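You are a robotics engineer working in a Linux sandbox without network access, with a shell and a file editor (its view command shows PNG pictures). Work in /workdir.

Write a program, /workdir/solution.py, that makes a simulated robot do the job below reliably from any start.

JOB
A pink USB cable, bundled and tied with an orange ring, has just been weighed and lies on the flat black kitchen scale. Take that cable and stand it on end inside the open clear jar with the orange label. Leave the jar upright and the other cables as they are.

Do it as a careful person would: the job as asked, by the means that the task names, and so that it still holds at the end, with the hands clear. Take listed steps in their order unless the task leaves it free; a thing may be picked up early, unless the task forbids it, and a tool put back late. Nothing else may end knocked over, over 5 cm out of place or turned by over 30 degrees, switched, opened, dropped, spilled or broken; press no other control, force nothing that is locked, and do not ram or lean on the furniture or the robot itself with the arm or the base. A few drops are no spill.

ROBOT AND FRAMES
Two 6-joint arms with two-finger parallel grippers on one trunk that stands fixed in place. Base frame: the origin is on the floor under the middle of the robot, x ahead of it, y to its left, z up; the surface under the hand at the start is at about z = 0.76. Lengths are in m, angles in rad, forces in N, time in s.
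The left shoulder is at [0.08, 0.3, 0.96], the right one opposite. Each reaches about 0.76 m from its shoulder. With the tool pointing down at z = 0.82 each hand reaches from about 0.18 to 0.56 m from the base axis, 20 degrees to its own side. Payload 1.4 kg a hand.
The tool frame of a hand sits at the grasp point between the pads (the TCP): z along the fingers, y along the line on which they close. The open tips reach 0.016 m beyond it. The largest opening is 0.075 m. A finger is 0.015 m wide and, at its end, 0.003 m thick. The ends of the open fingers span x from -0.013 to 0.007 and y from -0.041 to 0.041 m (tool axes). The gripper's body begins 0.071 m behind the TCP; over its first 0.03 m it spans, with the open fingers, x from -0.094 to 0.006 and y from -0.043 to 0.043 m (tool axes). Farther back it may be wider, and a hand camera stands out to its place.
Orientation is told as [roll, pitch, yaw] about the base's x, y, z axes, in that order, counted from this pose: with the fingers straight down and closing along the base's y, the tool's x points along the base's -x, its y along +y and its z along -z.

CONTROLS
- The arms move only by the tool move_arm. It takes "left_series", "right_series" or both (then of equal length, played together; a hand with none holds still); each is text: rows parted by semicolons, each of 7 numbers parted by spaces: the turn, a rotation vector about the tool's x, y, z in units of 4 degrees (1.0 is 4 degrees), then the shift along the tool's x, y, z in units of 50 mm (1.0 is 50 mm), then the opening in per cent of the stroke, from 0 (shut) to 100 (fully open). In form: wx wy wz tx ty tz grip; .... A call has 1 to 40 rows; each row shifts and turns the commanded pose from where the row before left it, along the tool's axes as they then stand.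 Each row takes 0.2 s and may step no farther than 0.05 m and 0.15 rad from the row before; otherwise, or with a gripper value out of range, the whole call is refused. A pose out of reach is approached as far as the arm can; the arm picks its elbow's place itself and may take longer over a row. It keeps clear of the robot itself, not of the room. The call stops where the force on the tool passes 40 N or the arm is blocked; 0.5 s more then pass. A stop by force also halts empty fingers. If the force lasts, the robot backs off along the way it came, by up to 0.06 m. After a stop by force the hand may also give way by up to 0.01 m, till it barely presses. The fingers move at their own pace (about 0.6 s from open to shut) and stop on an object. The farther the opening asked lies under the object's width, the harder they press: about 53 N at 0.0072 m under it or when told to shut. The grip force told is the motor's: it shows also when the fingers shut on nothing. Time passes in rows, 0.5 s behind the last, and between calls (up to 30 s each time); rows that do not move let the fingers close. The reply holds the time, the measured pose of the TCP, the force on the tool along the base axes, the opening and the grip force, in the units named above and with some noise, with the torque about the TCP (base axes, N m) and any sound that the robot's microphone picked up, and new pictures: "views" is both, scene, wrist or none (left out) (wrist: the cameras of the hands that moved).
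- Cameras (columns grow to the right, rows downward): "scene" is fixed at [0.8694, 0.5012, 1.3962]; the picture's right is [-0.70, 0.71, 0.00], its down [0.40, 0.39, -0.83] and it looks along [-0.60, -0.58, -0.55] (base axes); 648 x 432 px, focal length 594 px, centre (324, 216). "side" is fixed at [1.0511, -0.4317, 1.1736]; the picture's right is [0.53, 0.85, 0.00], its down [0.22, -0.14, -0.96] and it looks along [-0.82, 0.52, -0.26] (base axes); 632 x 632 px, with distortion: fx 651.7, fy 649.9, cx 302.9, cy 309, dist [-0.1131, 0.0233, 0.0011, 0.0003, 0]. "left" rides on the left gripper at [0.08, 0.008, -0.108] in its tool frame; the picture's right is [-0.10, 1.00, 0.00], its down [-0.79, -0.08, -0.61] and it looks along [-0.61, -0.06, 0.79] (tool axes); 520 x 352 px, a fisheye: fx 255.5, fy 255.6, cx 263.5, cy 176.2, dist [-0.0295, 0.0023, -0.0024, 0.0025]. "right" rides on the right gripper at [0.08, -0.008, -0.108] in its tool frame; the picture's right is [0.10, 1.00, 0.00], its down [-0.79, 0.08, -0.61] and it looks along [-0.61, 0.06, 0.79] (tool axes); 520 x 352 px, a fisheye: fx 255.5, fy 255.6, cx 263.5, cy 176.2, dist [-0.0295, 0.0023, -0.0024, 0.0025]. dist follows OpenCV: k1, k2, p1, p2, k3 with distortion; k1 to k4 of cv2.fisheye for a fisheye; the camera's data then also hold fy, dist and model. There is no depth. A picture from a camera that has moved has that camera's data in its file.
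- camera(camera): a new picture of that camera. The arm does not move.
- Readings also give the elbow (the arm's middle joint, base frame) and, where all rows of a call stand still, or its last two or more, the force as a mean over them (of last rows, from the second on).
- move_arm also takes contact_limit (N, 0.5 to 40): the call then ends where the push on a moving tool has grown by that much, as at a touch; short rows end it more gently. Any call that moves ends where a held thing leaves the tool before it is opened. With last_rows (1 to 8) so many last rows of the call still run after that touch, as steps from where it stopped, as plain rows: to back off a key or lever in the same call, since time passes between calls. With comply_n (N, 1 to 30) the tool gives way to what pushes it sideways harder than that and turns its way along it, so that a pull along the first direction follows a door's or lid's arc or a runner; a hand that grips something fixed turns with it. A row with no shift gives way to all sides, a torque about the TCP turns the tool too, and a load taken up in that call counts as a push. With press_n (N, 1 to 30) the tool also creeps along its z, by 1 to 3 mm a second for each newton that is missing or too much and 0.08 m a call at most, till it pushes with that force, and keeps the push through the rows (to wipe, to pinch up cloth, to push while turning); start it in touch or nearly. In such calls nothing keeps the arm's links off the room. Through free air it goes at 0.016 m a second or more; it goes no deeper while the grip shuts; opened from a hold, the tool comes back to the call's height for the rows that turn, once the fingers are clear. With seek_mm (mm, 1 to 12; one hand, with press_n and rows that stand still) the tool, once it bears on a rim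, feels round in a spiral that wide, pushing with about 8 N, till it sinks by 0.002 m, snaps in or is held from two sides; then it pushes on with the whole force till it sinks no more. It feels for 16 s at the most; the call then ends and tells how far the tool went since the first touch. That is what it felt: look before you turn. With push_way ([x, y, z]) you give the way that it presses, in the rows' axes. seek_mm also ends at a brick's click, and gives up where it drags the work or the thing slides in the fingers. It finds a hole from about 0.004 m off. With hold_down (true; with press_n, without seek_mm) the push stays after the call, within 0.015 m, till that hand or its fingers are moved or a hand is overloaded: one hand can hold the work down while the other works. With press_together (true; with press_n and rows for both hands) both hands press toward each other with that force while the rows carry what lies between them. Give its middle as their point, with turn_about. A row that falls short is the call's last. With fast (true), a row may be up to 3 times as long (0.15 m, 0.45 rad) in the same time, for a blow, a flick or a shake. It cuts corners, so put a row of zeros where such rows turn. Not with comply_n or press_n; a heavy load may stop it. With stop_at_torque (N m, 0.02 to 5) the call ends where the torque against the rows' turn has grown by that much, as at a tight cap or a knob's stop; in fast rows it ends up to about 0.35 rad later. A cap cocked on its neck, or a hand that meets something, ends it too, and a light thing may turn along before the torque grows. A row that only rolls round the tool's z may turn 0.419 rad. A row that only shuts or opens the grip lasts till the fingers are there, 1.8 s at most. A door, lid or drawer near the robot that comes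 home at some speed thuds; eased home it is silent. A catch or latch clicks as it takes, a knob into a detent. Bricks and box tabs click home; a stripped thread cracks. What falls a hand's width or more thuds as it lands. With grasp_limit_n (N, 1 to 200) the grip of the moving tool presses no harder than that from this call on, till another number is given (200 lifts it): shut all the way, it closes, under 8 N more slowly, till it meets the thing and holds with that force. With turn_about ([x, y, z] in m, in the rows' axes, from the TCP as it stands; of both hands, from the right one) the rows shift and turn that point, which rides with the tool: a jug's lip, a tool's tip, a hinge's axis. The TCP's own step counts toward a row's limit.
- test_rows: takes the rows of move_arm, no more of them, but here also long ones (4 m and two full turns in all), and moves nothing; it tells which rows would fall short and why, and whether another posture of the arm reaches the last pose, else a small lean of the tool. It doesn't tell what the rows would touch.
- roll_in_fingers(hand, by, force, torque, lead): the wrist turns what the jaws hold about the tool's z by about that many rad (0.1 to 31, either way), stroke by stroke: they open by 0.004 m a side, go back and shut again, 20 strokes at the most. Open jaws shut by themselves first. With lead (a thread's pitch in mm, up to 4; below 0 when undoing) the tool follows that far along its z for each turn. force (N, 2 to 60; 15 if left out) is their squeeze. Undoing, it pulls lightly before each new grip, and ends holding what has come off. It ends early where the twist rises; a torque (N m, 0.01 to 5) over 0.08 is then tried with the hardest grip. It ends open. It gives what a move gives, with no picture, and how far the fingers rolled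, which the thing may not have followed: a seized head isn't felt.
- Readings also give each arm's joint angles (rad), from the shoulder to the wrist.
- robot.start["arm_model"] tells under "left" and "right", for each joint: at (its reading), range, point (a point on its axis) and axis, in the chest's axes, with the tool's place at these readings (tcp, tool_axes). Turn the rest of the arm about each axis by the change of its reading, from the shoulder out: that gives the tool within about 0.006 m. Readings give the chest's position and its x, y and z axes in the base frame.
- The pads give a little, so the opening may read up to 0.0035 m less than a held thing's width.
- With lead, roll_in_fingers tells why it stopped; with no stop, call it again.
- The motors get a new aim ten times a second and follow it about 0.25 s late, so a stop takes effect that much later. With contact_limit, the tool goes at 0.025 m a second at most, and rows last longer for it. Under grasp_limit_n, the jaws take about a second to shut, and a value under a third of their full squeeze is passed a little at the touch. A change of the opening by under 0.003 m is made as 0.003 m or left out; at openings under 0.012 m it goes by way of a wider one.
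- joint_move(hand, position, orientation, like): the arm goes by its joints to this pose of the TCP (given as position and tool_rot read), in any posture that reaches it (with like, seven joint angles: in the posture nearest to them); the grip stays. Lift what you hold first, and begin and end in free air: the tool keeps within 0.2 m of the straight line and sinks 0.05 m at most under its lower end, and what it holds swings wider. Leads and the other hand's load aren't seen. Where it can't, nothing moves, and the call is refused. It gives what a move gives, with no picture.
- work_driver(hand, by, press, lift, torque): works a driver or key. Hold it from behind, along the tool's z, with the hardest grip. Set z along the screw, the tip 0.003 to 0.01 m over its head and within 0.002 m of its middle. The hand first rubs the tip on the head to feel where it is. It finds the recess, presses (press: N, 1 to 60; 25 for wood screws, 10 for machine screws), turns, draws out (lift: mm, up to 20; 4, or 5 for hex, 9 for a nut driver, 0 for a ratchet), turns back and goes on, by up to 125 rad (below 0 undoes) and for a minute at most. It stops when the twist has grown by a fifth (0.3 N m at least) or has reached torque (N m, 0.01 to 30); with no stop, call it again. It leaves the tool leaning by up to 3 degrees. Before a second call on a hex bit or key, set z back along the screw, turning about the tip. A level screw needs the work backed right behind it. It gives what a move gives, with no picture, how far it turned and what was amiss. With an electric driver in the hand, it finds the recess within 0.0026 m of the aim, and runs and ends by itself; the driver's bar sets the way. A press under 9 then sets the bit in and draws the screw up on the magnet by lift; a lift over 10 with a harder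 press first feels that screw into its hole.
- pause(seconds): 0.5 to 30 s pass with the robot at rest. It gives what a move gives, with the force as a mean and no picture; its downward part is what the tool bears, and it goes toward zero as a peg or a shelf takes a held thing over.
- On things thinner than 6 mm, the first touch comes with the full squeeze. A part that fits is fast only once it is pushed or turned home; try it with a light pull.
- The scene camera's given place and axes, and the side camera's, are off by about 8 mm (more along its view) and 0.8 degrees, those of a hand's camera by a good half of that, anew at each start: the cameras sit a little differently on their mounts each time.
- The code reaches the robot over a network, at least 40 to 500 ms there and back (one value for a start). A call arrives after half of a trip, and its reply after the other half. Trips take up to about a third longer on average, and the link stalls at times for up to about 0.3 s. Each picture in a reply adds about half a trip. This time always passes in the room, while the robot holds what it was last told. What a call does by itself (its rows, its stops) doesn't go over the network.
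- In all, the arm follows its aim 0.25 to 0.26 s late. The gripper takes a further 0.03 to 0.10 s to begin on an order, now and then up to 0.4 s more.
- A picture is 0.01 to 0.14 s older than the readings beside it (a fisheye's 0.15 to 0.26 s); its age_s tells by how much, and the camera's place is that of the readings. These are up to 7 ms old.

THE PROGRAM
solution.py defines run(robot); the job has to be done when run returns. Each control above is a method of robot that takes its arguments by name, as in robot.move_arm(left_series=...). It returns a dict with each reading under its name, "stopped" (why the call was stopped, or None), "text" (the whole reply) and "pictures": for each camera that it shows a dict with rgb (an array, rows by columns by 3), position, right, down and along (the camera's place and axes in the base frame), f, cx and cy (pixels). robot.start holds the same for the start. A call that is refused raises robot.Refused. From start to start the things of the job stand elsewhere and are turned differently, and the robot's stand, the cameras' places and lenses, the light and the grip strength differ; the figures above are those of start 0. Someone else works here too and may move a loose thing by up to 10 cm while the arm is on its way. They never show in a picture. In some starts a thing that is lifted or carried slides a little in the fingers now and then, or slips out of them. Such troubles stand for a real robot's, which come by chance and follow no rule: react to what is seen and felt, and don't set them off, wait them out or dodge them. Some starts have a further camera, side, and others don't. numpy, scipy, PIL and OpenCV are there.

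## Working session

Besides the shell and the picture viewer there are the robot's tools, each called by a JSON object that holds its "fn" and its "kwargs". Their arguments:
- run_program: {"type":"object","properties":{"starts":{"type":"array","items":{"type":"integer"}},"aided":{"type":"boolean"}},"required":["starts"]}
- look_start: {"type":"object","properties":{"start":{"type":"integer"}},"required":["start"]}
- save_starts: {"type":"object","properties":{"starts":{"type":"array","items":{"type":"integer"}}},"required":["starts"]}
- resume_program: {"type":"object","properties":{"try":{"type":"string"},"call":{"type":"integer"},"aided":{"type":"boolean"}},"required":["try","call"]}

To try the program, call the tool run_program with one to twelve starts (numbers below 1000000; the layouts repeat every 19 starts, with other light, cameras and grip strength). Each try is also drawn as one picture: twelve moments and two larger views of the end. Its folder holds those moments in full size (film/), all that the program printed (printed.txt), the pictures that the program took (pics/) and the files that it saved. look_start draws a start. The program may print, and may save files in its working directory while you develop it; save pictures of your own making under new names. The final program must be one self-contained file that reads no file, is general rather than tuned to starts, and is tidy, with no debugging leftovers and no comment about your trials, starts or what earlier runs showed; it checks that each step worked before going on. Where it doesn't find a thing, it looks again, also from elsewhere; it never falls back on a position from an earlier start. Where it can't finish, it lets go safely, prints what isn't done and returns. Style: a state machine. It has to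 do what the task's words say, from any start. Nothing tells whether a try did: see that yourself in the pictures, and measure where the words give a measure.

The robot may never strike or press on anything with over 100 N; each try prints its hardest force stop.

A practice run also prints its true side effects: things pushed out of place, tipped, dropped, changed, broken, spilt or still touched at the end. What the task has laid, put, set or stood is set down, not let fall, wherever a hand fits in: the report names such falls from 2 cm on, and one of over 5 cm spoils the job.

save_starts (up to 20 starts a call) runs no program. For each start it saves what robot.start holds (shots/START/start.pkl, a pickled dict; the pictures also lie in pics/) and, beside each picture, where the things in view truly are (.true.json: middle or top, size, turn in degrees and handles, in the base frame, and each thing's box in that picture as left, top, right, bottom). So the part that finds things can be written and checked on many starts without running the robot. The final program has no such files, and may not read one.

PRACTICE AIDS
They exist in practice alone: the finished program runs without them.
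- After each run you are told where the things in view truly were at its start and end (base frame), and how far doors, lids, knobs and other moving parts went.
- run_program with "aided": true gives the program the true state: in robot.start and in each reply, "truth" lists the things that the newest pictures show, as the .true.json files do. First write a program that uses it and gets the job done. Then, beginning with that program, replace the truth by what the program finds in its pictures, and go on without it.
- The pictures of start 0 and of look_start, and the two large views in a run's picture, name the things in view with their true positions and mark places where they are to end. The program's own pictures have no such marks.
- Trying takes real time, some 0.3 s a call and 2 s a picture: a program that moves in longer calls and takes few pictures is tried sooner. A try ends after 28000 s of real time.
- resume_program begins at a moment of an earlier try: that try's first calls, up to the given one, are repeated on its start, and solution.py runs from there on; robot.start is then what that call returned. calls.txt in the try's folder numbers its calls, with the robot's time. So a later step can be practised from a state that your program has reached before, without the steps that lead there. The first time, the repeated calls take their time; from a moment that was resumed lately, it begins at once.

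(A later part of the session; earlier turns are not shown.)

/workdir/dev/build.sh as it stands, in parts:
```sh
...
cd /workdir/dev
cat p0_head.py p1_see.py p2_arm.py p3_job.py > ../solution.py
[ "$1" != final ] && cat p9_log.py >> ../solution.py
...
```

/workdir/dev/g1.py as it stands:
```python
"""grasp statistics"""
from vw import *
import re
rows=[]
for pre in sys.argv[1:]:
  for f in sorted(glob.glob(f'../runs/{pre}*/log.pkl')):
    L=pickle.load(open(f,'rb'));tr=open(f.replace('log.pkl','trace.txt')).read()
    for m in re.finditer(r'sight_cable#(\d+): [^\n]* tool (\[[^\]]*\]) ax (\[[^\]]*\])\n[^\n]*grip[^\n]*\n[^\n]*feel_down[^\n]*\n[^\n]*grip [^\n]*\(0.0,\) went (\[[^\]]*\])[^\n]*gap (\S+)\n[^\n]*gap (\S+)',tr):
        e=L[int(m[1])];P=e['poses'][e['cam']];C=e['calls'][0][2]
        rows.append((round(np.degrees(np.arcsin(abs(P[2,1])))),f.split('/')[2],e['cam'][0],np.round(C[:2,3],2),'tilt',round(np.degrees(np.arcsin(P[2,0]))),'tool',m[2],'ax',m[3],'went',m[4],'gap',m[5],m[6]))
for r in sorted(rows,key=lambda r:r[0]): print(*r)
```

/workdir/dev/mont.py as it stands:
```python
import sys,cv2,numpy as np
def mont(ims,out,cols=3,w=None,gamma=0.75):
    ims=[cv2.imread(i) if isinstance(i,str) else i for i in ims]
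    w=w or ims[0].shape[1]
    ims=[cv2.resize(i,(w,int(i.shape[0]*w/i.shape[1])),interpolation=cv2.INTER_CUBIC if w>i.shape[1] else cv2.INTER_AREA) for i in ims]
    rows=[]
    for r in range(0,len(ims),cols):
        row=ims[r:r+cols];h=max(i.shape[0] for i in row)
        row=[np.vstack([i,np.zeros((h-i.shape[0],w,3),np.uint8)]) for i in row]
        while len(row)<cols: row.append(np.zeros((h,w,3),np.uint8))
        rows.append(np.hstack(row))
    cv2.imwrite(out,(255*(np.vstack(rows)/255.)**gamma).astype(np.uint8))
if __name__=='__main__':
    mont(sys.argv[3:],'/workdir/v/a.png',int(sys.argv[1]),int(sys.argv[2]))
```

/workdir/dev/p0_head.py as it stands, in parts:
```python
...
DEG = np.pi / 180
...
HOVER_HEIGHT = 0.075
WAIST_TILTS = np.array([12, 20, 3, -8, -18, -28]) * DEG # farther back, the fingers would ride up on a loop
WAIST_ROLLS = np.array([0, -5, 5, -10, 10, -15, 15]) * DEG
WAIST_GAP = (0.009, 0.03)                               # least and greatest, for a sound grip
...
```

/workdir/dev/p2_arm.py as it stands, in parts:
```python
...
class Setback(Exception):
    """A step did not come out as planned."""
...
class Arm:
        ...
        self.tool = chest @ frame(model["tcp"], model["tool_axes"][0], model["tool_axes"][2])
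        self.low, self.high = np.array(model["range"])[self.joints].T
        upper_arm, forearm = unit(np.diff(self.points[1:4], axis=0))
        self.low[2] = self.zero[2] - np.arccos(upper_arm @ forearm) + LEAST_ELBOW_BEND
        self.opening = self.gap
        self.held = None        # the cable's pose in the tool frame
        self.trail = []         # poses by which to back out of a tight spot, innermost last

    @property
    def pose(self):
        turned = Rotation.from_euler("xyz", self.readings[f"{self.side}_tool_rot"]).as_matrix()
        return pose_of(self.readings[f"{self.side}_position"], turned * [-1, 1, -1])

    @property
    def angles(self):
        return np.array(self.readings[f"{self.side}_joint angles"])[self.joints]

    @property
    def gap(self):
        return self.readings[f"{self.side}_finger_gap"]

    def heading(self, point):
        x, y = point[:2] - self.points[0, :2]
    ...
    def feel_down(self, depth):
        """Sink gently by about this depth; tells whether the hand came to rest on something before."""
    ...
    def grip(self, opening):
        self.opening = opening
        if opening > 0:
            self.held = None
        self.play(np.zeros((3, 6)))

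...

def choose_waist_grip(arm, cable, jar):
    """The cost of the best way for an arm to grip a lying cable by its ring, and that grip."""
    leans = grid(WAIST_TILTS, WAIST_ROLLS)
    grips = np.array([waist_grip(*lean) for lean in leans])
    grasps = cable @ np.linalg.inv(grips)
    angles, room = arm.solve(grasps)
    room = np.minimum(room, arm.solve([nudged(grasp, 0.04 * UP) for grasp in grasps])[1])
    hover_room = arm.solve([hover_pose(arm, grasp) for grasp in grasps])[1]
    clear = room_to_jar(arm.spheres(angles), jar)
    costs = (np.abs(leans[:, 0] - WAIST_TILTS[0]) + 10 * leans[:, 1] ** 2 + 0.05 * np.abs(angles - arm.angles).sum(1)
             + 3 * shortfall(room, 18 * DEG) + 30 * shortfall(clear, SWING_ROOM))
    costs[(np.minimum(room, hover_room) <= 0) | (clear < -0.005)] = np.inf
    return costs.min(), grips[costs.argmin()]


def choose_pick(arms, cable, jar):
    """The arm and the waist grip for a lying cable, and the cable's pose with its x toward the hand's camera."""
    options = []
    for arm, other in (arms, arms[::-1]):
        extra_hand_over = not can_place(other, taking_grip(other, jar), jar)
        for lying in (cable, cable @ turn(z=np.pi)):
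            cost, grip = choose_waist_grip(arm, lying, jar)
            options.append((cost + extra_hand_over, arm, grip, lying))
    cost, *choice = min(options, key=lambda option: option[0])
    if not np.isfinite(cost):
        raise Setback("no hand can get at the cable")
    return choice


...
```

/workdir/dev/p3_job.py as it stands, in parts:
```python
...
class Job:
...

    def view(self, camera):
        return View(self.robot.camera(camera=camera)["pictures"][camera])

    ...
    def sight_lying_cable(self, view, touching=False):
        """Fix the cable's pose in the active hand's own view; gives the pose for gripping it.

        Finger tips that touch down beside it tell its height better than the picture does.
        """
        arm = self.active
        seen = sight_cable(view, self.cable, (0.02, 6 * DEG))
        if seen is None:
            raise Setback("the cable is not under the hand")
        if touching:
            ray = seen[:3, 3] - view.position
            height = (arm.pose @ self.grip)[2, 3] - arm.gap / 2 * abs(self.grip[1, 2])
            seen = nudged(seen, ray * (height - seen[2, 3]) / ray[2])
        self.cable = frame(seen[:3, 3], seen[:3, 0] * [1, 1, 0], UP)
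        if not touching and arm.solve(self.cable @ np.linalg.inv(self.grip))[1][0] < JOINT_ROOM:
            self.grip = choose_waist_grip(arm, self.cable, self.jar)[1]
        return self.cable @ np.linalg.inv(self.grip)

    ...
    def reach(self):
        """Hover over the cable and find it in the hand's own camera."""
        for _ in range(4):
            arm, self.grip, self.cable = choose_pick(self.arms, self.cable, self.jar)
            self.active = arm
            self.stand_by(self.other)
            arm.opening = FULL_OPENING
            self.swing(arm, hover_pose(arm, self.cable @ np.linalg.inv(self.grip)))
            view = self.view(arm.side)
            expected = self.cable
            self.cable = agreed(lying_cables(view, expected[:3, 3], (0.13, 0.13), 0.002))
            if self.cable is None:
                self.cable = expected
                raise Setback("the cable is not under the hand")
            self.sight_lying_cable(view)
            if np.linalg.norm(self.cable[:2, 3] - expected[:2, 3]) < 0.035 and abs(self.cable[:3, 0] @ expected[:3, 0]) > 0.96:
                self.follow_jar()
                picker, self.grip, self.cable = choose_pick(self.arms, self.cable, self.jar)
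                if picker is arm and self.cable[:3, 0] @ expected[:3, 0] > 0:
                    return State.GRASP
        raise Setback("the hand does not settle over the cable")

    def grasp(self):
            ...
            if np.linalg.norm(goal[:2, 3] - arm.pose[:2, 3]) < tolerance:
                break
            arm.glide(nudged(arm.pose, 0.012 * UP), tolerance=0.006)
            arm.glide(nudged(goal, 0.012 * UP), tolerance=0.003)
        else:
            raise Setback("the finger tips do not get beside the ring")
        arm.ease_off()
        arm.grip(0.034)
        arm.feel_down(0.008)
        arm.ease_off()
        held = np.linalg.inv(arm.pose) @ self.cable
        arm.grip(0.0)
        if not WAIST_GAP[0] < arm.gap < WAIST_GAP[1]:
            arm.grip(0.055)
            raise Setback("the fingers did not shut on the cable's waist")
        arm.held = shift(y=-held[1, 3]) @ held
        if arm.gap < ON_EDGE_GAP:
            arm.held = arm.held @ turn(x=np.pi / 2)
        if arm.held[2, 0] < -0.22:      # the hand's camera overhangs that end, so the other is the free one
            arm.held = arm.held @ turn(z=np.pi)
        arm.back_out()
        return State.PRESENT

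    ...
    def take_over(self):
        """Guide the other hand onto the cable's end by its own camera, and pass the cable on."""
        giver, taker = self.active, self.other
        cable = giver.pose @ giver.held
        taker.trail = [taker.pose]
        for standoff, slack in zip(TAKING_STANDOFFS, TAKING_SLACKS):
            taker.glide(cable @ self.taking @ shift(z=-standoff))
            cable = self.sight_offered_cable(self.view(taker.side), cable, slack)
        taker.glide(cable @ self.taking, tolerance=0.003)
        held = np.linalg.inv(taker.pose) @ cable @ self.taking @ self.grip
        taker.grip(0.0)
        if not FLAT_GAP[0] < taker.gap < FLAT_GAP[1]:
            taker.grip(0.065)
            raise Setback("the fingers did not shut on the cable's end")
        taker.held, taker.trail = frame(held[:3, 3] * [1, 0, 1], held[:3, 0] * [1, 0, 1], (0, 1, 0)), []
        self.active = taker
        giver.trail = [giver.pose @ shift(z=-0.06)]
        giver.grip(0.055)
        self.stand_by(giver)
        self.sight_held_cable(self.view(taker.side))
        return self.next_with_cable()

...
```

{"fn": "run_program", "kwargs": {"starts": [40,60,150,151,192,163,123,34], "aided": true}}

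```text
start 40: the program ran to its end; ended at 119 s after 73 calls; force stops 0; side effects: none; picture: runs/015_start40/film.png
truly, at the start (base frame, m): pink tied USB cable middle [0.567, -0.099, 0.785], turned -90.0 degrees; clear cable jar middle [0.501, 0.216, 0.828], turned 102.0 degrees; kitchen scale tare button middle [0.464, -0.155, 0.779], slid to -0.0 (shut 0.0, open 0.002); kitchen scale middle [0.55, -0.1, 0.769], turned -90.0 degrees; copper wool tip cleaner middle [0.72, 0.193, 0.776], turned -90.0 degrees; holder jaw middle [0.754, 0.268, 0.776], slid to -0.0 (shut 0.0, open 0.03); circuit board holder middle [0.755, 0.267, 0.769], turned -112.0 degrees; rosin dish middle [0.761, 0.323, 0.763], turned -90.0 degrees; glass dipping dish middle [0.75, -0.135, 0.77], turned -90.0 degrees; green wide USB plug middle [0.691, 0.045, 0.763], turned 114.0 degrees; soldering iron cord middle [0.795, -0.269, 0.768]; green small USB plug middle [0.687, -0.034, 0.764], turned -122.0 degrees; copper wire spool middle [0.809, 0.414, 0.775], turned -90.0 degrees; loose orange rubber ring middle [0.757, -0.075, 0.761]
truly, at the end (base frame, m): pink tied USB cable middle [0.485, 0.222, 0.822], turned -10.0 degrees; clear cable jar middle [0.501, 0.217, 0.828], turned 103.0 degrees; kitchen scale tare button middle [0.464, -0.155, 0.779], slid to -0.0 (shut 0.0, open 0.002); kitchen scale middle [0.55, -0.1, 0.769], turned -90.0 degrees; copper wool tip cleaner middle [0.72, 0.193, 0.776], turned -90.0 degrees
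truly, parts that move: kitchen scale tare button slides from 0 (shut) to 2 (open) mm: -0 at the start, -0 to -0 on the way, -0 at the end; holder jaw slides from 0 (shut) to 30 (open) mm: -0 at the start, -0 to -0 on the way, -0 at the end; lamp shade turns from -25 (shut) to 35 (open) degrees: -0 at the start, -0 to -0 on the way, -0 at the end
FAULT slide_waist True
Done: the cable stands in the jar.

start 60: the program ran to its end; ended at 111 s after 69 calls; force stops 0; side effects: none; picture: runs/015_start60/film.png
truly, at the start (base frame, m): pink tied USB cable middle [0.467, -0.099, 0.785], turned -90.0 degrees; clear cable jar middle [0.491, 0.106, 0.828], turned -162.0 degrees; kitchen scale tare button middle [0.364, -0.155, 0.779], slid to -0.0 (shut 0.0, open 0.002); kitchen scale middle [0.45, -0.1, 0.769], turned -90.0 degrees; copper wool tip cleaner middle [0.62, 0.193, 0.776], turned -90.0 degrees; holder jaw middle [0.654, 0.268, 0.776], slid to -0.0 (shut 0.0, open 0.03); circuit board holder middle [0.655, 0.267, 0.769], turned -112.0 degrees; rosin dish middle [0.661, 0.323, 0.763], turned -90.0 degrees; soldering iron cord middle [0.695, -0.269, 0.768]; glass dipping dish middle [0.65, -0.135, 0.77], turned -90.0 degrees; green wide USB plug middle [0.591, 0.045, 0.763], turned 114.0 degrees; green small USB plug middle [0.587, -0.034, 0.764], turned -122.0 degrees; copper wire spool middle [0.709, 0.414, 0.775], turned -90.0 degrees; paste pot lid middle [0.751, 0.316, 0.784], turned -90.0 degrees; green solder spool middle [0.743, 0.26, 0.775], turned -110.0 degrees; green paste pot middle [0.751, 0.316, 0.773], turned -90.0 degrees
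truly, at the end (base frame, m): pink tied USB cable middle [0.508, 0.097, 0.821], turned 155.0 degrees; clear cable jar middle [0.491, 0.106, 0.828], turned -162.0 degrees; kitchen scale tare button middle [0.364, -0.155, 0.779], slid to -0.0 (shut 0.0, open 0.002); kitchen scale middle [0.45, -0.1, 0.769], turned -90.0 degrees; copper wool tip cleaner middle [0.62, 0.193, 0.776], turned -90.0 degrees; holder jaw middle [0.654, 0.268, 0.776], slid to -0.0 (shut 0.0, open 0.03); circuit board holder middle [0.655, 0.267, 0.769], turned -112.0 degrees; glass dipping dish middle [0.65, -0.135, 0.77], turned -90.0 degrees; rosin dish middle [0.661, 0.323, 0.763], turned -90.0 degrees; soldering iron cord middle [0.695, -0.269, 0.768]; green small USB plug middle [0.587, -0.034, 0.764], turned -122.0 degrees; green wide USB plug middle [0.591, 0.045, 0.763], turned 114.0 degrees
truly, parts that move: kitchen scale tare button slides from 0 (shut) to 2 (open) mm: -0 at the start, -0 to -0 on the way, -0 at the end; holder jaw slides from 0 (shut) to 30 (open) mm: -0 at the start, -0 to -0 on the way, -0 at the end; lamp shade turns from -25 (shut) to 35 (open) degrees: -0 at the start, -0 to -0 on the way, -0 at the end
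FAULT tilt-28 True
Done: the cable stands in the jar.

start 150: the program ran to its end; ended at 150 s after 82 calls; force stops 0; side effects: none; picture: runs/015_start150/film.png
truly, at the start (base frame, m): pink tied USB cable middle [0.467, -0.199, 0.785], turned -90.0 degrees; clear cable jar middle [0.449, 0.021, 0.828], turned 70.0 degrees; kitchen scale tare button middle [0.364, -0.255, 0.779], slid to -0.0 (shut 0.0, open 0.002); kitchen scale middle [0.45, -0.2, 0.769], turned -90.0 degrees; green small USB plug middle [0.587, -0.134, 0.764], turned -122.0 degrees; glass dipping dish middle [0.65, -0.235, 0.77], turned -90.0 degrees; rosin dish middle [0.661, 0.223, 0.763], turned -90.0 degrees; holder jaw middle [0.654, 0.168, 0.776], slid to -0.0 (shut 0.0, open 0.03); circuit board holder middle [0.655, 0.167, 0.769], turned -112.0 degrees; loose orange rubber ring middle [0.657, -0.175, 0.761]; copper wool tip cleaner middle [0.62, 0.093, 0.776], turned -90.0 degrees; soldering iron cord middle [0.695, -0.369, 0.768]; copper wire spool middle [0.709, 0.314, 0.775], turned -90.0 degrees; green wide USB plug middle [0.591, -0.055, 0.763], turned 114.0 degrees; green untied USB cable middle [0.639, -0.1, 0.764]; blue small USB plug middle [0.704, -0.175, 0.764], turned -112.0 degrees
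truly, at the end (base frame, m): pink tied USB cable middle [0.467, 0.012, 0.821], turned 149.0 degrees; clear cable jar middle [0.45, 0.021, 0.828], turned 70.0 degrees; kitchen scale tare button middle [0.364, -0.255, 0.779], slid to -0.0 (shut 0.0, open 0.002); kitchen scale middle [0.45, -0.2, 0.769], turned -90.0 degrees; green small USB plug middle [0.587, -0.134, 0.764], turned -122.0 degrees; glass dipping dish middle [0.65, -0.235, 0.77], turned -90.0 degrees; holder jaw middle [0.654, 0.168, 0.776], slid to -0.0 (shut 0.0, open 0.03); rosin dish middle [0.661, 0.223, 0.763], turned -90.0 degrees; copper wool tip cleaner middle [0.62, 0.093, 0.776], turned -90.0 degrees; circuit board holder middle [0.655, 0.167, 0.769], turned -112.0 degrees; loose orange rubber ring middle [0.657, -0.175, 0.761]; green wide USB plug middle [0.591, -0.055, 0.763], turned 114.0 degrees; green untied USB cable middle [0.639, -0.1, 0.764]; copper wire spool middle [0.709, 0.314, 0.775], turned -90.0 degrees; soldering iron cord middle [0.695, -0.369, 0.768]; blue small USB plug middle [0.704, -0.175, 0.764], turned -112.0 degrees
truly, parts that move: kitchen scale tare button slides from 0 (shut) to 2 (open) mm: -0 at the start, -0 to -0 on the way, -0 at the end; holder jaw slides from 0 (shut) to 30 (open) mm: -0 at the start, -0 to -0 on the way, -0 at the end
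FAULT tilt-28 True
Done: the cable stands in the jar.

start 151: the program ran to its end; ended at 103 s after 69 calls; force stops 0; side effects: none; picture: runs/015_start151/film.png
truly, at the start (base frame, m): pink tied USB cable middle [0.467, -0.099, 0.785], turned -90.0 degrees; clear cable jar middle [0.437, 0.16, 0.828], turned 98.0 degrees; kitchen scale tare button middle [0.364, -0.155, 0.779], slid to -0.0 (shut 0.0, open 0.002); kitchen scale middle [0.45, -0.1, 0.769], turned -90.0 degrees; copper wool tip cleaner middle [0.62, 0.193, 0.776], turned -90.0 degrees; holder jaw middle [0.654, 0.268, 0.776], slid to -0.0 (shut 0.0, open 0.03); circuit board holder middle [0.655, 0.267, 0.769], turned -112.0 degrees; rosin dish middle [0.661, 0.323, 0.763], turned -90.0 degrees; soldering iron cord middle [0.695, -0.269, 0.768]; glass dipping dish middle [0.65, -0.135, 0.77], turned -90.0 degrees; green wide USB plug middle [0.591, 0.045, 0.763], turned 114.0 degrees; copper wire spool middle [0.709, 0.414, 0.775], turned -90.0 degrees; green small USB plug middle [0.587, -0.034, 0.764], turned -122.0 degrees; paste pot lid middle [0.751, 0.316, 0.784], turned -90.0 degrees; green solder spool middle [0.743, 0.26, 0.775], turned -110.0 degrees; green paste pot middle [0.751, 0.316, 0.773], turned -90.0 degrees
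truly, at the end (base frame, m): pink tied USB cable middle [0.455, 0.154, 0.821], turned 160.0 degrees; clear cable jar middle [0.437, 0.16, 0.828], turned 98.0 degrees; kitchen scale tare button middle [0.364, -0.155, 0.779], slid to -0.0 (shut 0.0, open 0.002); kitchen scale middle [0.45, -0.1, 0.769], turned -90.0 degrees; copper wool tip cleaner middle [0.62, 0.193, 0.776], turned -90.0 degrees; holder jaw middle [0.654, 0.268, 0.776], slid to -0.0 (shut 0.0, open 0.03); circuit board holder middle [0.655, 0.267, 0.769], turned -112.0 degrees; rosin dish middle [0.661, 0.323, 0.763], turned -90.0 degrees; glass dipping dish middle [0.65, -0.135, 0.77], turned -90.0 degrees; green wide USB plug middle [0.591, 0.045, 0.763], turned 114.0 degrees; soldering iron cord middle [0.695, -0.269, 0.768]; green small USB plug middle [0.587, -0.034, 0.764], turned -122.0 degrees; loose orange rubber ring middle [0.657, -0.075, 0.761]; copper wire spool middle [0.709, 0.414, 0.775], turned -90.0 degrees
truly, parts that move: kitchen scale tare button slides from 0 (shut) to 2 (open) mm: -0 at the start, -0 to -0 on the way, -0 at the end; holder jaw slides from 0 (shut) to 30 (open) mm: -0 at the start, -0 to -0 on the way, -0 at the end; lamp shade turns from -25 (shut) to 35 (open) degrees: -0 at the start, -0 to -0 on the way, -0 at the end
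FAULT tilt-18 True
Done: the cable stands in the jar.

start 192: the program ran to its end; ended at 108 s after 72 calls; force stops 0; side effects: none; picture: runs/015_start192/film.png
truly, at the start (base frame, m): pink tied USB cable middle [0.567, -0.099, 0.785], turned -90.0 degrees; clear cable jar middle [0.501, 0.216, 0.828], turned 102.0 degrees; kitchen scale tare button middle [0.464, -0.155, 0.779], slid to -0.0 (shut 0.0, open 0.002); kitchen scale middle [0.55, -0.1, 0.769], turned -90.0 degrees; copper wool tip cleaner middle [0.72, 0.193, 0.776], turned -90.0 degrees; holder jaw middle [0.754, 0.268, 0.776], slid to -0.0 (shut 0.0, open 0.03); circuit board holder middle [0.755, 0.267, 0.769], turned -112.0 degrees; rosin dish middle [0.761, 0.323, 0.763], turned -90.0 degrees; glass dipping dish middle [0.75, -0.135, 0.77], turned -90.0 degrees; green wide USB plug middle [0.691, 0.045, 0.763], turned 114.0 degrees; green small USB plug middle [0.687, -0.034, 0.764], turned -122.0 degrees; soldering iron cord middle [0.795, -0.269, 0.768]; copper wire spool middle [0.809, 0.414, 0.775], turned -90.0 degrees
truly, at the end (base frame, m): pink tied USB cable middle [0.521, 0.213, 0.821], turned 170.0 degrees; clear cable jar middle [0.502, 0.216, 0.828], turned 102.0 degrees; kitchen scale tare button middle [0.464, -0.155, 0.779], slid to -0.0 (shut 0.0, open 0.002); kitchen scale middle [0.55, -0.1, 0.769], turned -90.0 degrees; copper wool tip cleaner middle [0.72, 0.193, 0.776], turned -90.0 degrees
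truly, parts that move: kitchen scale tare button slides from 0 (shut) to 2 (open) mm: -0 at the start, -0 to -0 on the way, -0 at the end; holder jaw slides from 0 (shut) to 30 (open) mm: -0 at the start, -0 to -0 on the way, -0 at the end; lamp shade turns from -25 (shut) to 35 (open) degrees: -0 at the start, -0 to -0 on the way, -0 at the end
FAULT tilt20 True
Done: the cable stands in the jar.

start 163: the program ran to its end; ended at 111 s after 83 calls; force stops 0; side effects: none; picture: runs/015_start163/film.png
truly, at the start (base frame, m): pink tied USB cable middle [0.567, -0.099, 0.785], turned -90.0 degrees; clear cable jar middle [0.554, 0.16, 0.828], turned 104.0 degrees; kitchen scale tare button middle [0.464, -0.155, 0.779], slid to -0.0 (shut 0.0, open 0.002); kitchen scale middle [0.55, -0.1, 0.769], turned -90.0 degrees; copper wool tip cleaner middle [0.72, 0.193, 0.776], turned -90.0 degrees; holder jaw middle [0.754, 0.268, 0.776], slid to -0.0 (shut 0.0, open 0.03); circuit board holder middle [0.755, 0.267, 0.769], turned -112.0 degrees; rosin dish middle [0.761, 0.323, 0.763], turned -90.0 degrees; glass dipping dish middle [0.75, -0.135, 0.77], turned -90.0 degrees; green wide USB plug middle [0.691, 0.045, 0.763], turned 114.0 degrees; green small USB plug middle [0.687, -0.034, 0.764], turned -122.0 degrees; soldering iron cord middle [0.795, -0.269, 0.768]; loose orange rubber ring middle [0.757, -0.075, 0.761]; copper wire spool middle [0.809, 0.414, 0.775], turned -90.0 degrees
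truly, at the end (base frame, m): pink tied USB cable middle [0.569, 0.159, 0.821], turned 165.0 degrees; clear cable jar middle [0.554, 0.16, 0.828], turned 104.0 degrees; kitchen scale tare button middle [0.464, -0.155, 0.779], slid to -0.0 (shut 0.0, open 0.002); kitchen scale middle [0.55, -0.1, 0.769], turned -90.0 degrees
truly, parts that move: kitchen scale tare button slides from 0 (shut) to 2 (open) mm: -0 at the start, -0 to -0 on the way, -0 at the end; holder jaw slides from 0 (shut) to 30 (open) mm: -0 at the start, -0 to -0 on the way, -0 at the end; lamp shade turns from -25 (shut) to 35 (open) degrees: -0 at the start, -0 to -0 on the way, -0 at the end
FAULT roll15 True
Done: the cable stands in the jar.

start 123: the program ran to its end; ended at 110 s after 74 calls; force stops 0; side effects: none; picture: runs/015_start123/film.png
truly, at the start (base frame, m): pink tied USB cable middle [0.567, -0.149, 0.785], turned -90.0 degrees; clear cable jar middle [0.562, 0.04, 0.828], turned 65.0 degrees; kitchen scale tare button middle [0.464, -0.205, 0.779], slid to -0.0 (shut 0.0, open 0.002); kitchen scale middle [0.55, -0.15, 0.769], turned -90.0 degrees; copper wool tip cleaner middle [0.72, 0.143, 0.776], turned -90.0 degrees; holder jaw middle [0.754, 0.218, 0.776], slid to -0.0 (shut 0.0, open 0.03); green small USB plug middle [0.687, -0.084, 0.764], turned -122.0 degrees; circuit board holder middle [0.755, 0.217, 0.769], turned -112.0 degrees; glass dipping dish middle [0.75, -0.185, 0.77], turned -90.0 degrees; soldering iron cord middle [0.795, -0.319, 0.768]; loose orange rubber ring middle [0.757, -0.125, 0.761]; green wide USB plug middle [0.691, -0.005, 0.763], turned 114.0 degrees; copper wire spool middle [0.809, 0.364,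 0.775], turned -90.0 degrees; green untied USB cable middle [0.739, -0.05, 0.764]
truly, at the end (base frame, m): pink tied USB cable middle [0.583, 0.026, 0.821], turned 150.0 degrees; clear cable jar middle [0.562, 0.04, 0.828], turned 64.0 degrees; kitchen scale tare button middle [0.464, -0.205, 0.779], slid to -0.0 (shut 0.0, open 0.002); kitchen scale middle [0.55, -0.15, 0.769], turned -90.0 degrees
truly, parts that move: kitchen scale tare button slides from 0 (shut) to 2 (open) mm: -0 at the start, -0 to -0 on the way, -0 at the end; holder jaw slides from 0 (shut) to 30 (open) mm: -0 at the start, -0 to -0 on the way, -0 at the end
FAULT roll15 True
Done: the cable stands in the jar.

start 34: the program ran to its end; ended at 448 s after 305 calls; force stops 0; side effects: none; picture: runs/015_start34/film.png
truly, at the start (base frame, m): pink tied USB cable middle [0.517, -0.149, 0.785], turned -90.0 degrees; clear cable jar middle [0.462, 0.138, 0.828], turned 111.0 degrees; kitchen scale tare button middle [0.414, -0.205, 0.779], slid to -0.0 (shut 0.0, open 0.002); kitchen scale middle [0.5, -0.15, 0.769], turned -90.0 degrees; copper wool tip cleaner middle [0.67, 0.143, 0.776], turned -90.0 degrees; holder jaw middle [0.704, 0.218, 0.776], slid to -0.0 (shut 0.0, open 0.03); circuit board holder middle [0.705, 0.217, 0.769], turned -112.0 degrees; rosin dish middle [0.711, 0.273, 0.763], turned -90.0 degrees; glass dipping dish middle [0.7, -0.185, 0.77], turned -90.0 degrees; green small USB plug middle [0.637, -0.084, 0.764], turned -122.0 degrees; soldering iron cord middle [0.745, -0.319, 0.768]; loose orange rubber ring middle [0.707, -0.125, 0.761]; copper wire spool middle [0.759, 0.364, 0.775], turned -90.0 degrees; green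 wide USB plug middle [0.641, -0.005, 0.763], turned 114.0 degrees; green untied USB cable middle [0.689, -0.05, 0.764]; paste pot lid middle [0.801, 0.266, 0.784], turned -90.0 degrees
truly, at the end (base frame, m): pink tied USB cable middle [0.385, -0.076, 0.767], turned 69.0 degrees; clear cable jar middle [0.462, 0.138, 0.828], turned 111.0 degrees; kitchen scale tare button middle [0.422, -0.207, 0.779], slid to -0.0 (shut 0.0, open 0.002); kitchen scale middle [0.509, -0.154, 0.769], turned -91.0 degrees; copper wool tip cleaner middle [0.67, 0.143, 0.776], turned -90.0 degrees; holder jaw middle [0.704, 0.218, 0.776], slid to -0.0 (shut 0.0, open 0.03); circuit board holder middle [0.705, 0.217, 0.769], turned -112.0 degrees; rosin dish middle [0.711, 0.273, 0.763], turned -90.0 degrees; green small USB plug middle [0.637, -0.084, 0.764], turned -122.0 degrees; glass dipping dish middle [0.7, -0.185, 0.77], turned -90.0 degrees
truly, parts that move: kitchen scale tare button slides from 0 (shut) to 2 (open) mm: -0 at the start, -0 to -0 on the way, -0 at the end; holder jaw slides from 0 (shut) to 30 (open) mm: -0 at the start, -0 to -0 on the way, -0 at the end
FAULT drop_way True
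CARRY: the cable has slipped out of the left hand
GRASP: the fingers did not shut on the cable's waist
GRASP: the fingers did not shut on the cable's waist
GRASP: the fingers did not shut on the cable's waist
GRASP: the fingers did not shut on the cable's waist
GRASP: the fingers did not shut on the cable's waist
GRASP: the fingers did not shut on the cable's waist
GRASP: the fingers did not shut on the cable's waist
GRASP: the fingers did not shut on the cable's waist
GRASP: the fingers did not shut on the cable's waist
GRASP: the fingers did not shut on the cable's waist
Not done: the cable is not seen standing in the jar.
```

```bash
cd /workdir/dev; python3 g1.py 015; python3 an.py 015
```

```text
0 015_start151 r [ 0.47 -0.1 ] tilt -18 tool [-4 -2  4] ax [ 0.942  0.008 -0.335] went [1 0 0] gap 0.0194 0.0194
0 015_start34 r [ 0.37 -0.07] tilt 12 tool [-10   0  24] ax [0.982 0.009 0.186] went [-1  1  0] gap 0.0 0.0546
0 015_start34 r [ 0.37 -0.07] tilt 12 tool [-7  2 24] ax [ 0.986 -0.     0.166] went [1 0 2] gap 0.0 0.0546
0 015_start34 r [ 0.38 -0.07] tilt 12 tool [-8  0 23] ax [0.984 0.009 0.181] went [ 0  1 -1] gap 0.0 0.0549
0 015_start34 r [ 0.38 -0.07] tilt 3 tool [-8  1 24] ax [0.999 0.011 0.031] went [-1  0 -1] gap 0.0 0.0549
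0 015_start34 r [ 0.39 -0.08] tilt 12 tool [-9  0 25] ax [0.981 0.008 0.196] went [-1 -1 -2] gap 0.0 0.0543
0 015_start34 r [ 0.39 -0.08] tilt 12 tool [-8  0 25] ax [0.982 0.005 0.188] went [ 3  0 -1] gap 0.0 0.0552
0 015_start60 r [ 0.47 -0.11] tilt -28 tool [-1  1  9] ax [ 0.889  0.011 -0.458] went [ 0 -1  0] gap 0.0238 0.0238
1 015_start150 r [ 0.48 -0.19] tilt -28 tool [-6  5 12] ax [ 0.887  0.008 -0.462] went [3 0 0] gap 0.0183 0.0181
1 015_start34 r [ 0.52 -0.15] tilt 12 tool [-4 -2  7] ax [0.978 0.006 0.209] went [-1  0  0] gap 0.0204 0.0204
1 015_start34 r [ 0.38 -0.07] tilt 2 tool [-8  3 22] ax [ 1.    -0.003  0.002] went [0 1 0] gap 0.0 0.0549
1 015_start34 r [ 0.38 -0.07] tilt 1 tool [-10   3  23] ax [ 1.    -0.001 -0.004] went [0 0 0] gap 0.0 0.0552
1 015_start34 r [ 0.38 -0.07] tilt 1 tool [-8  2 24] ax [ 1.    -0.005  0.005] went [0 0 0] gap 0.0 0.0546
1 015_start34 r [ 0.39 -0.08] tilt 10 tool [-9  4 24] ax [0.987 0.001 0.164] went [1 1 0] gap 0.0 0.0555
5 015_start192 r [ 0.57 -0.1 ] tilt 20 tool [-8  0 12] ax [0.941 0.012 0.338] went [0 0 0] gap 0.0206 0.0205
5 015_start40 r [ 0.57 -0.1 ] tilt 12 tool [-6  1 10] ax [0.984 0.001 0.177] went [3 2 1] gap 0.02 0.0199
15 015_start123 r [ 0.57 -0.14] tilt 12 tool [-5 -5 11] ax [0.981 0.001 0.196] went [2 1 0] gap 0.0192 0.0192
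15 015_start163 r [ 0.57 -0.09] tilt 12 tool [-4 -3  9] ax [ 0.974 -0.006  0.224] went [3 3 2] gap 0.0224 0.0221
015_start123 cmove [0 0 0] jmove [0 0] gaps 0.0192 0.0128 moved 2,17,2,1,3,2,3 held [29  2 37] 37d jar>=0.40 lc [[1.06]] sh [0.96] FAULT roll15 True
015_start150 cmove [0 0 0] jmove [1 0] gaps 0.0183 0.0124 moved 6,12,4,4,3,2,2 held [20 -3 36] 27d jar>=0.48 lc [[1.05]] sh [0.92] FAULT tilt-28 True
015_start151 cmove [0 0 0] jmove [0 0] gaps 0.0194 0.0125 moved 1,14,2,2,3,1,1 held [17  3 39] 24d jar>=0.58 lc [[1.07]] sh [0.99] FAULT tilt-18 True
015_start163 cmove [0 0 0] jmove [0 0] gaps 0.0224 0.0125 moved 6,9,1,5,3,2,2 held [20 -1 35] 28d jar>=0.49 lc [[1.05], [1.06]] sh [0.87] FAULT roll15 True
015_start192 cmove [0 0 0] jmove [1 0] gaps 0.0206 0.0125 moved 4,10,2,1,4,1,0 held [20  5 34] 28d jar>=0.48 lc [[1.07]] sh [0.93] FAULT tilt20 True
015_start34 cmove [-132   73  -18] jmove [0 0] gaps 0.0204 0.0123 0.0 0.0 0.0 0.0 0.0 0.0 0.0 0.0 0.0 0.0 moved 3,21,2,3,3 jar>=0.65 lc [[1.07], [1.03], [1.03], [1.05], [1.05], [1.05], [1.05], [1.04], [1.05], [1.05], [1.05]] sh [0.01] FAULT drop_way True; CARRY: the cable has slipped out of the left hand; GRASP: the fingers did not shut on the cable's waist; GRASP: the fingers did not shut on the cable's waist; GRASP: the fingers did not shut on the cable's waist; GRASP: the fingers did not shut on the cable's waist; GRASP: the fingers did not shut on the cable's waist; GRASP: the fingers did not shut on the cable's waist; GRASP: the fingers did not shut on the cable's waist; GRASP: the fingers did not shut on the cable's waist; GRASP: the fingers did not shut on the cable's waist; GRASP: the fingers did not shut on the cable's waist; Not done: the cable is not seen standing in the jar.
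015_start40 cmove [0 0 0] jmove [0 1] gaps 0.02 0.0134 moved 11,17,1,1,3,0,0 held [20  0 35] 27d jar>=0.50 lc [[1.07]] sh [0.63] FAULT slide_waist True
015_start60 cmove [0 0 0] jmove [0 0] gaps 0.0238 0.0125 moved 1,28,4,3,2,1,0 held [16  2 38] 24d jar>=0.66 lc [[1.07]] sh [1.0] FAULT tilt-28 True
```

```bash
cd /workdir/dev; grep -v "find_jar\|scene cable\|side cable" ../runs/015_start34/trace.txt | cut -c1-150 | sed -n '/slipped/,$p' | head -64; python3 vw.py f 3 r015_start34 16 20 22 23 24 33
```

```text
!! CARRY: the cable has slipped out of the left hand
== recover t=77.0
== verify t=77.0
   l sweep 1.4s [0.386 0.166 0.998] err [-3  3  5] 0d gap 0.0 q [22  4 97 54 90  0]
  #15 left cable ([0.37, -0.07, 0.767], 63.0, [0.76, 0.773]) jar ([0.462, 0.138, 0.828], 0)
     standing_share#15: 0.01
== survey t=78.4
   l sweep 2.2s [0.373 0.267 1.036] err [ 3 -3 -4] 1d gap 0.0 q [  1 -10 104  54  75 -24]
  #18 left cable ([0.37, -0.07, 0.767], 63.0, [0.76, 0.773]) jar ([0.462, 0.138, 0.828], 0)
  #19 right cable ([0.37, -0.07, 0.767], 63.0, [0.76, 0.773]) jar ([0.462, 0.138, 0.828], 0)
     lying_cables#16: [(array([ 0.376, -0.074,  0.784]), 1.02)]
     lying_cables#17: []
     lying_cables#18: []
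     lying_cables#19: [(array([ 0.357, -0.097,  0.784]), 1.03)]
== reach t=80.6
   r sweep 6.1s [ 0.349 -0.098  0.87 ] err [0 0 1] 1d gap 0.075 q [ 40  41  78  72  95 -23]
  #20 right cable ([0.37, -0.07, 0.767], 63.0, [0.76, 0.773]) jar ([0.462, 0.138, 0.828], 0)
     lying_cables#20: [(array([ 0.369, -0.078,  0.784]), 1.03)]
     sight_cable#20: [ 0.37  -0.076  0.776] moved [ 1  2 -9] tool [-48  -9  86] ax [-0.983  0.019 -0.183]
== grasp t=86.7
   r glide 3.8s [ 0.369 -0.078  0.821] err [-1  0  0] 0d gap 0.0549
  #22 right cable ([0.37, -0.07, 0.767], 63.0, [0.76, 0.773]) jar ([0.462, 0.138, 0.828], 0)
     sight_cable#22: [ 0.372 -0.073  0.773] moved [ 2  4 -2] tool [-17  -1  45] ax [0.982 0.006 0.187]
   r glide 2.7s [ 0.371 -0.075  0.798] err [ 0  0 -2] 1d gap 0.0549
   r feel_down 3.1s [ 0.371 -0.075  0.798] (0.05,) went [0 0 0] F [-1.38, -2.06, 3.44] gap 0.0549
  #23 right cable ([0.37, -0.07, 0.767], 63.0, [0.76, 0.773]) jar ([0.462, 0.138, 0.828], 0)
     sight_cable#23: [ 0.372 -0.071  0.772] moved [ 1  2 -1] tool [-10   0  24] ax [0.982 0.009 0.186]
   r grip 1.5s [ 0.373 -0.075  0.798] (0.034,) went [3 0 0] F [-0.7, -1.42, 2.42] gap 0.0339
   r feel_down 1.5s [ 0.374 -0.075  0.798] (0.008,) went [0 0 0] F [0.69, -0.7, 3.57] gap 0.0339
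   r grip 1.5s [ 0.372 -0.074  0.797] (0.0,) went [-1  1  0] F [-0.62, -1.2, 1.92] gap 0.0
   r grip 1.9s [ 0.366 -0.072  0.796] (0.055,) went [-6  2 -2] F [-1.14, -0.97, 1.37] gap 0.0546
!! GRASP: the fingers did not shut on the cable's waist
== recover t=105.2
   r glide 1.8s [ 0.353 -0.089  0.85 ] err [  0   0 -10] 1d gap 0.0546
== survey t=107.0
   r sweep 3.2s [ 0.368 -0.269  1.047] err [-2  1  7] 1d gap 0.0546 q [  1 -11 103  56  74 -25]
  #26 left cable ([0.37, -0.07, 0.767], 63.0, [0.76, 0.773]) jar ([0.462, 0.138, 0.828], 0)
  #27 right cable ([0.37, -0.07, 0.767], 63.0, [0.76, 0.773]) jar ([0.462, 0.138, 0.828], 0)
     lying_cables#24: [(array([ 0.376, -0.074,  0.784]), 1.02)]
     lying_cables#25: []
     lying_cables#26: []
     lying_cables#27: [(array([ 0.358, -0.097,  0.784]), 1.02)]
== reach t=110.2
   r sweep 5.8s [ 0.351 -0.098  0.873] err [1 1 3] 1d gap 0.0747 q [ 40  40  78  72  95 -24]
  #28 right cable ([0.37, -0.07, 0.767], 63.0, [0.76, 0.773]) jar ([0.462, 0.138, 0.828], 0)
     lying_cables#28: [(array([ 0.369, -0.078,  0.784]), 1.03)]
     sight_cable#28: [ 0.37  -0.077  0.775] moved [  1   1 -10] tool [-46  -8  91] ax [-0.984  0.011 -0.176]
== grasp t=116.0
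   r glide 3.0s [ 0.368 -0.08   0.819] err [-1 -1  0] 0d gap 0.0546
  #30 right cable ([0.37, -0.07, 0.767], 63.0, [0.76, 0.773]) jar ([0.462, 0.138, 0.828], 0)
     sight_cable#30: [ 0.372 -0.073  0.772] moved [ 2  4 -3] tool [-18  -1  45] ax [ 0.979 -0.003  0.205]
   r glide 1.7s [ 0.373 -0.074  0.798] err [ 2  0 -1] 0d gap 0.0546
   r feel_down 3.0s [ 0.374 -0.074  0.797] (0.05,) went [ 0  0 -1] F [0.52, 0.41, 3.61] gap 0.0546
  #31 right cable ([0.37, -0.07, 0.767], 63.0, [0.76, 0.773]) jar ([0.462, 0.138, 0.828], 0)
     sight_cable#31: [ 0.373 -0.071  0.772] moved [1 1 0] tool [-7  2 24] ax [ 0.986 -0.     0.166]
   r grip 1.5s [ 0.374 -0.075  0.797] (0.034,) went [1 0 0] F [0.13, 0.11, 1.48] gap 0.0336
   r feel_down 2.9s [ 0.375 -0.074  0.791] (0.008,) went [ 0  0 -6] F [-0.63, -0.22, 2.63] gap 0.0336
   r grip 1.5s [ 0.376 -0.074  0.793] (0.0,) went [1 0 2] F [1.43, 1.2, 1.74] gap 0.0
   r grip 1.7s [ 0.368 -0.071  0.794] (0.055,) went [-8  4  1] F [-2.66, -0.67, 2.49] gap 0.0546
!! GRASP: the fingers did not shut on the cable's waist
== recover t=133.9
   r glide 2.9s [ 0.352 -0.092  0.86 ] err [ 0 -2  0] 1d gap 0.0549
== survey t=136.8
   r sweep 3.3s [ 0.369 -0.272  1.042] err [-1 -3  2] 1d gap 0.0549 q [ -1 -11 104  56  73 -25]
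```

View /workdir/v/a.png

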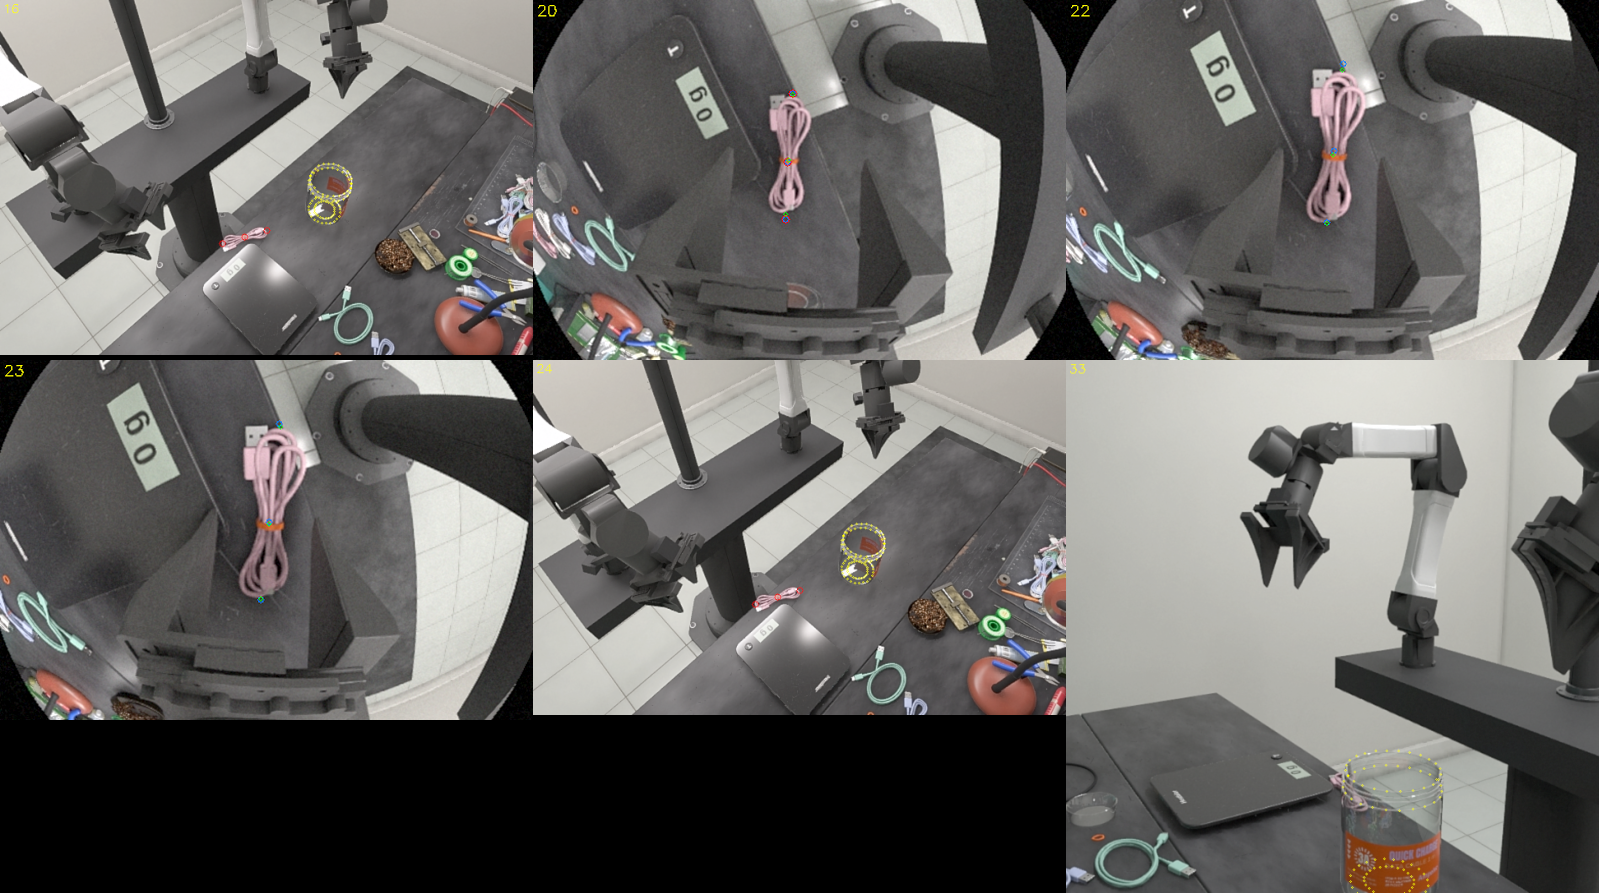

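```bash
cd /workdir/dev; python3 - <<'E'
def sub(f,a,b,n=1):
    s=open(f).read(); assert s.count(a)==n,(f,a,s.count(a)); open(f,'w').write(s.replace(a,b))
sub('p0_head.py','''WAIST_TILTS = np.array([12, 20, 3, -8, -18, -28]) * DEG # farther back, the fingers would ride up on a loop
''','''WAIST_TILTS = np.array([12, -18, 3, -28, -8, 20]) * DEG     # farther back, the fingers ride up on a loop
''')
sub('p2_arm.py','''def choose_waist_grip(arm, cable, jar):
    """The cost of the best way for an arm to grip a lying cable by its ring, and that grip."""
''','''def choose_waist_grip(arm, cable, jar, tilt):
    """The cost of the best way for an arm to grip a lying cable by its ring, at about this tilt, and that grip."""
''')
sub('p2_arm.py','np.abs(leans[:, 0] - WAIST_TILTS[0])','np.abs(leans[:, 0] - tilt)')
sub('p2_arm.py','def choose_pick(arms, cable, jar):','def choose_pick(arms, cable, jar, tilt):')
sub('p2_arm.py','choose_waist_grip(arm, lying, jar)','choose_waist_grip(arm, lying, jar, tilt)')
sub('p3_job.py','choose_pick(self.arms, self.cable, self.jar)','choose_pick(self.arms, self.cable, self.jar, self.tilt)',2)
sub('p3_job.py','choose_waist_grip(arm, self.cable, self.jar)','choose_waist_grip(arm, self.cable, self.jar, self.tilt)')
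sub('p3_job.py','''    def view(self, camera):
''','''    @property
    def tilt(self):
        """The hand's tilt for picking the cable up: another one after each setback."""
        return WAIST_TILTS[self.setbacks % len(WAIST_TILTS)]

    def view(self, camera):
''')
sub('p3_job.py','''        arm.feel_down(0.008)
''','''        arm.feel_down(0.025)
''')
sub('p3_job.py','''            arm.grip(0.055)
            raise Setback("the fingers did not shut on the cable's waist")''','''            raise Setback("the fingers did not shut on the cable's waist")''')
sub('p3_job.py','''            taker.grip(0.065)
''','')
E
./build.sh fault "34:drop_way 37:drop_way 61:drop_way 62:drop_taken 63:drop_meet 64:drop_taken 65:drop_lift 66:drop_meet 67:drop_way 68:drop_lift"
```

```text
1256 ../solution.py
```

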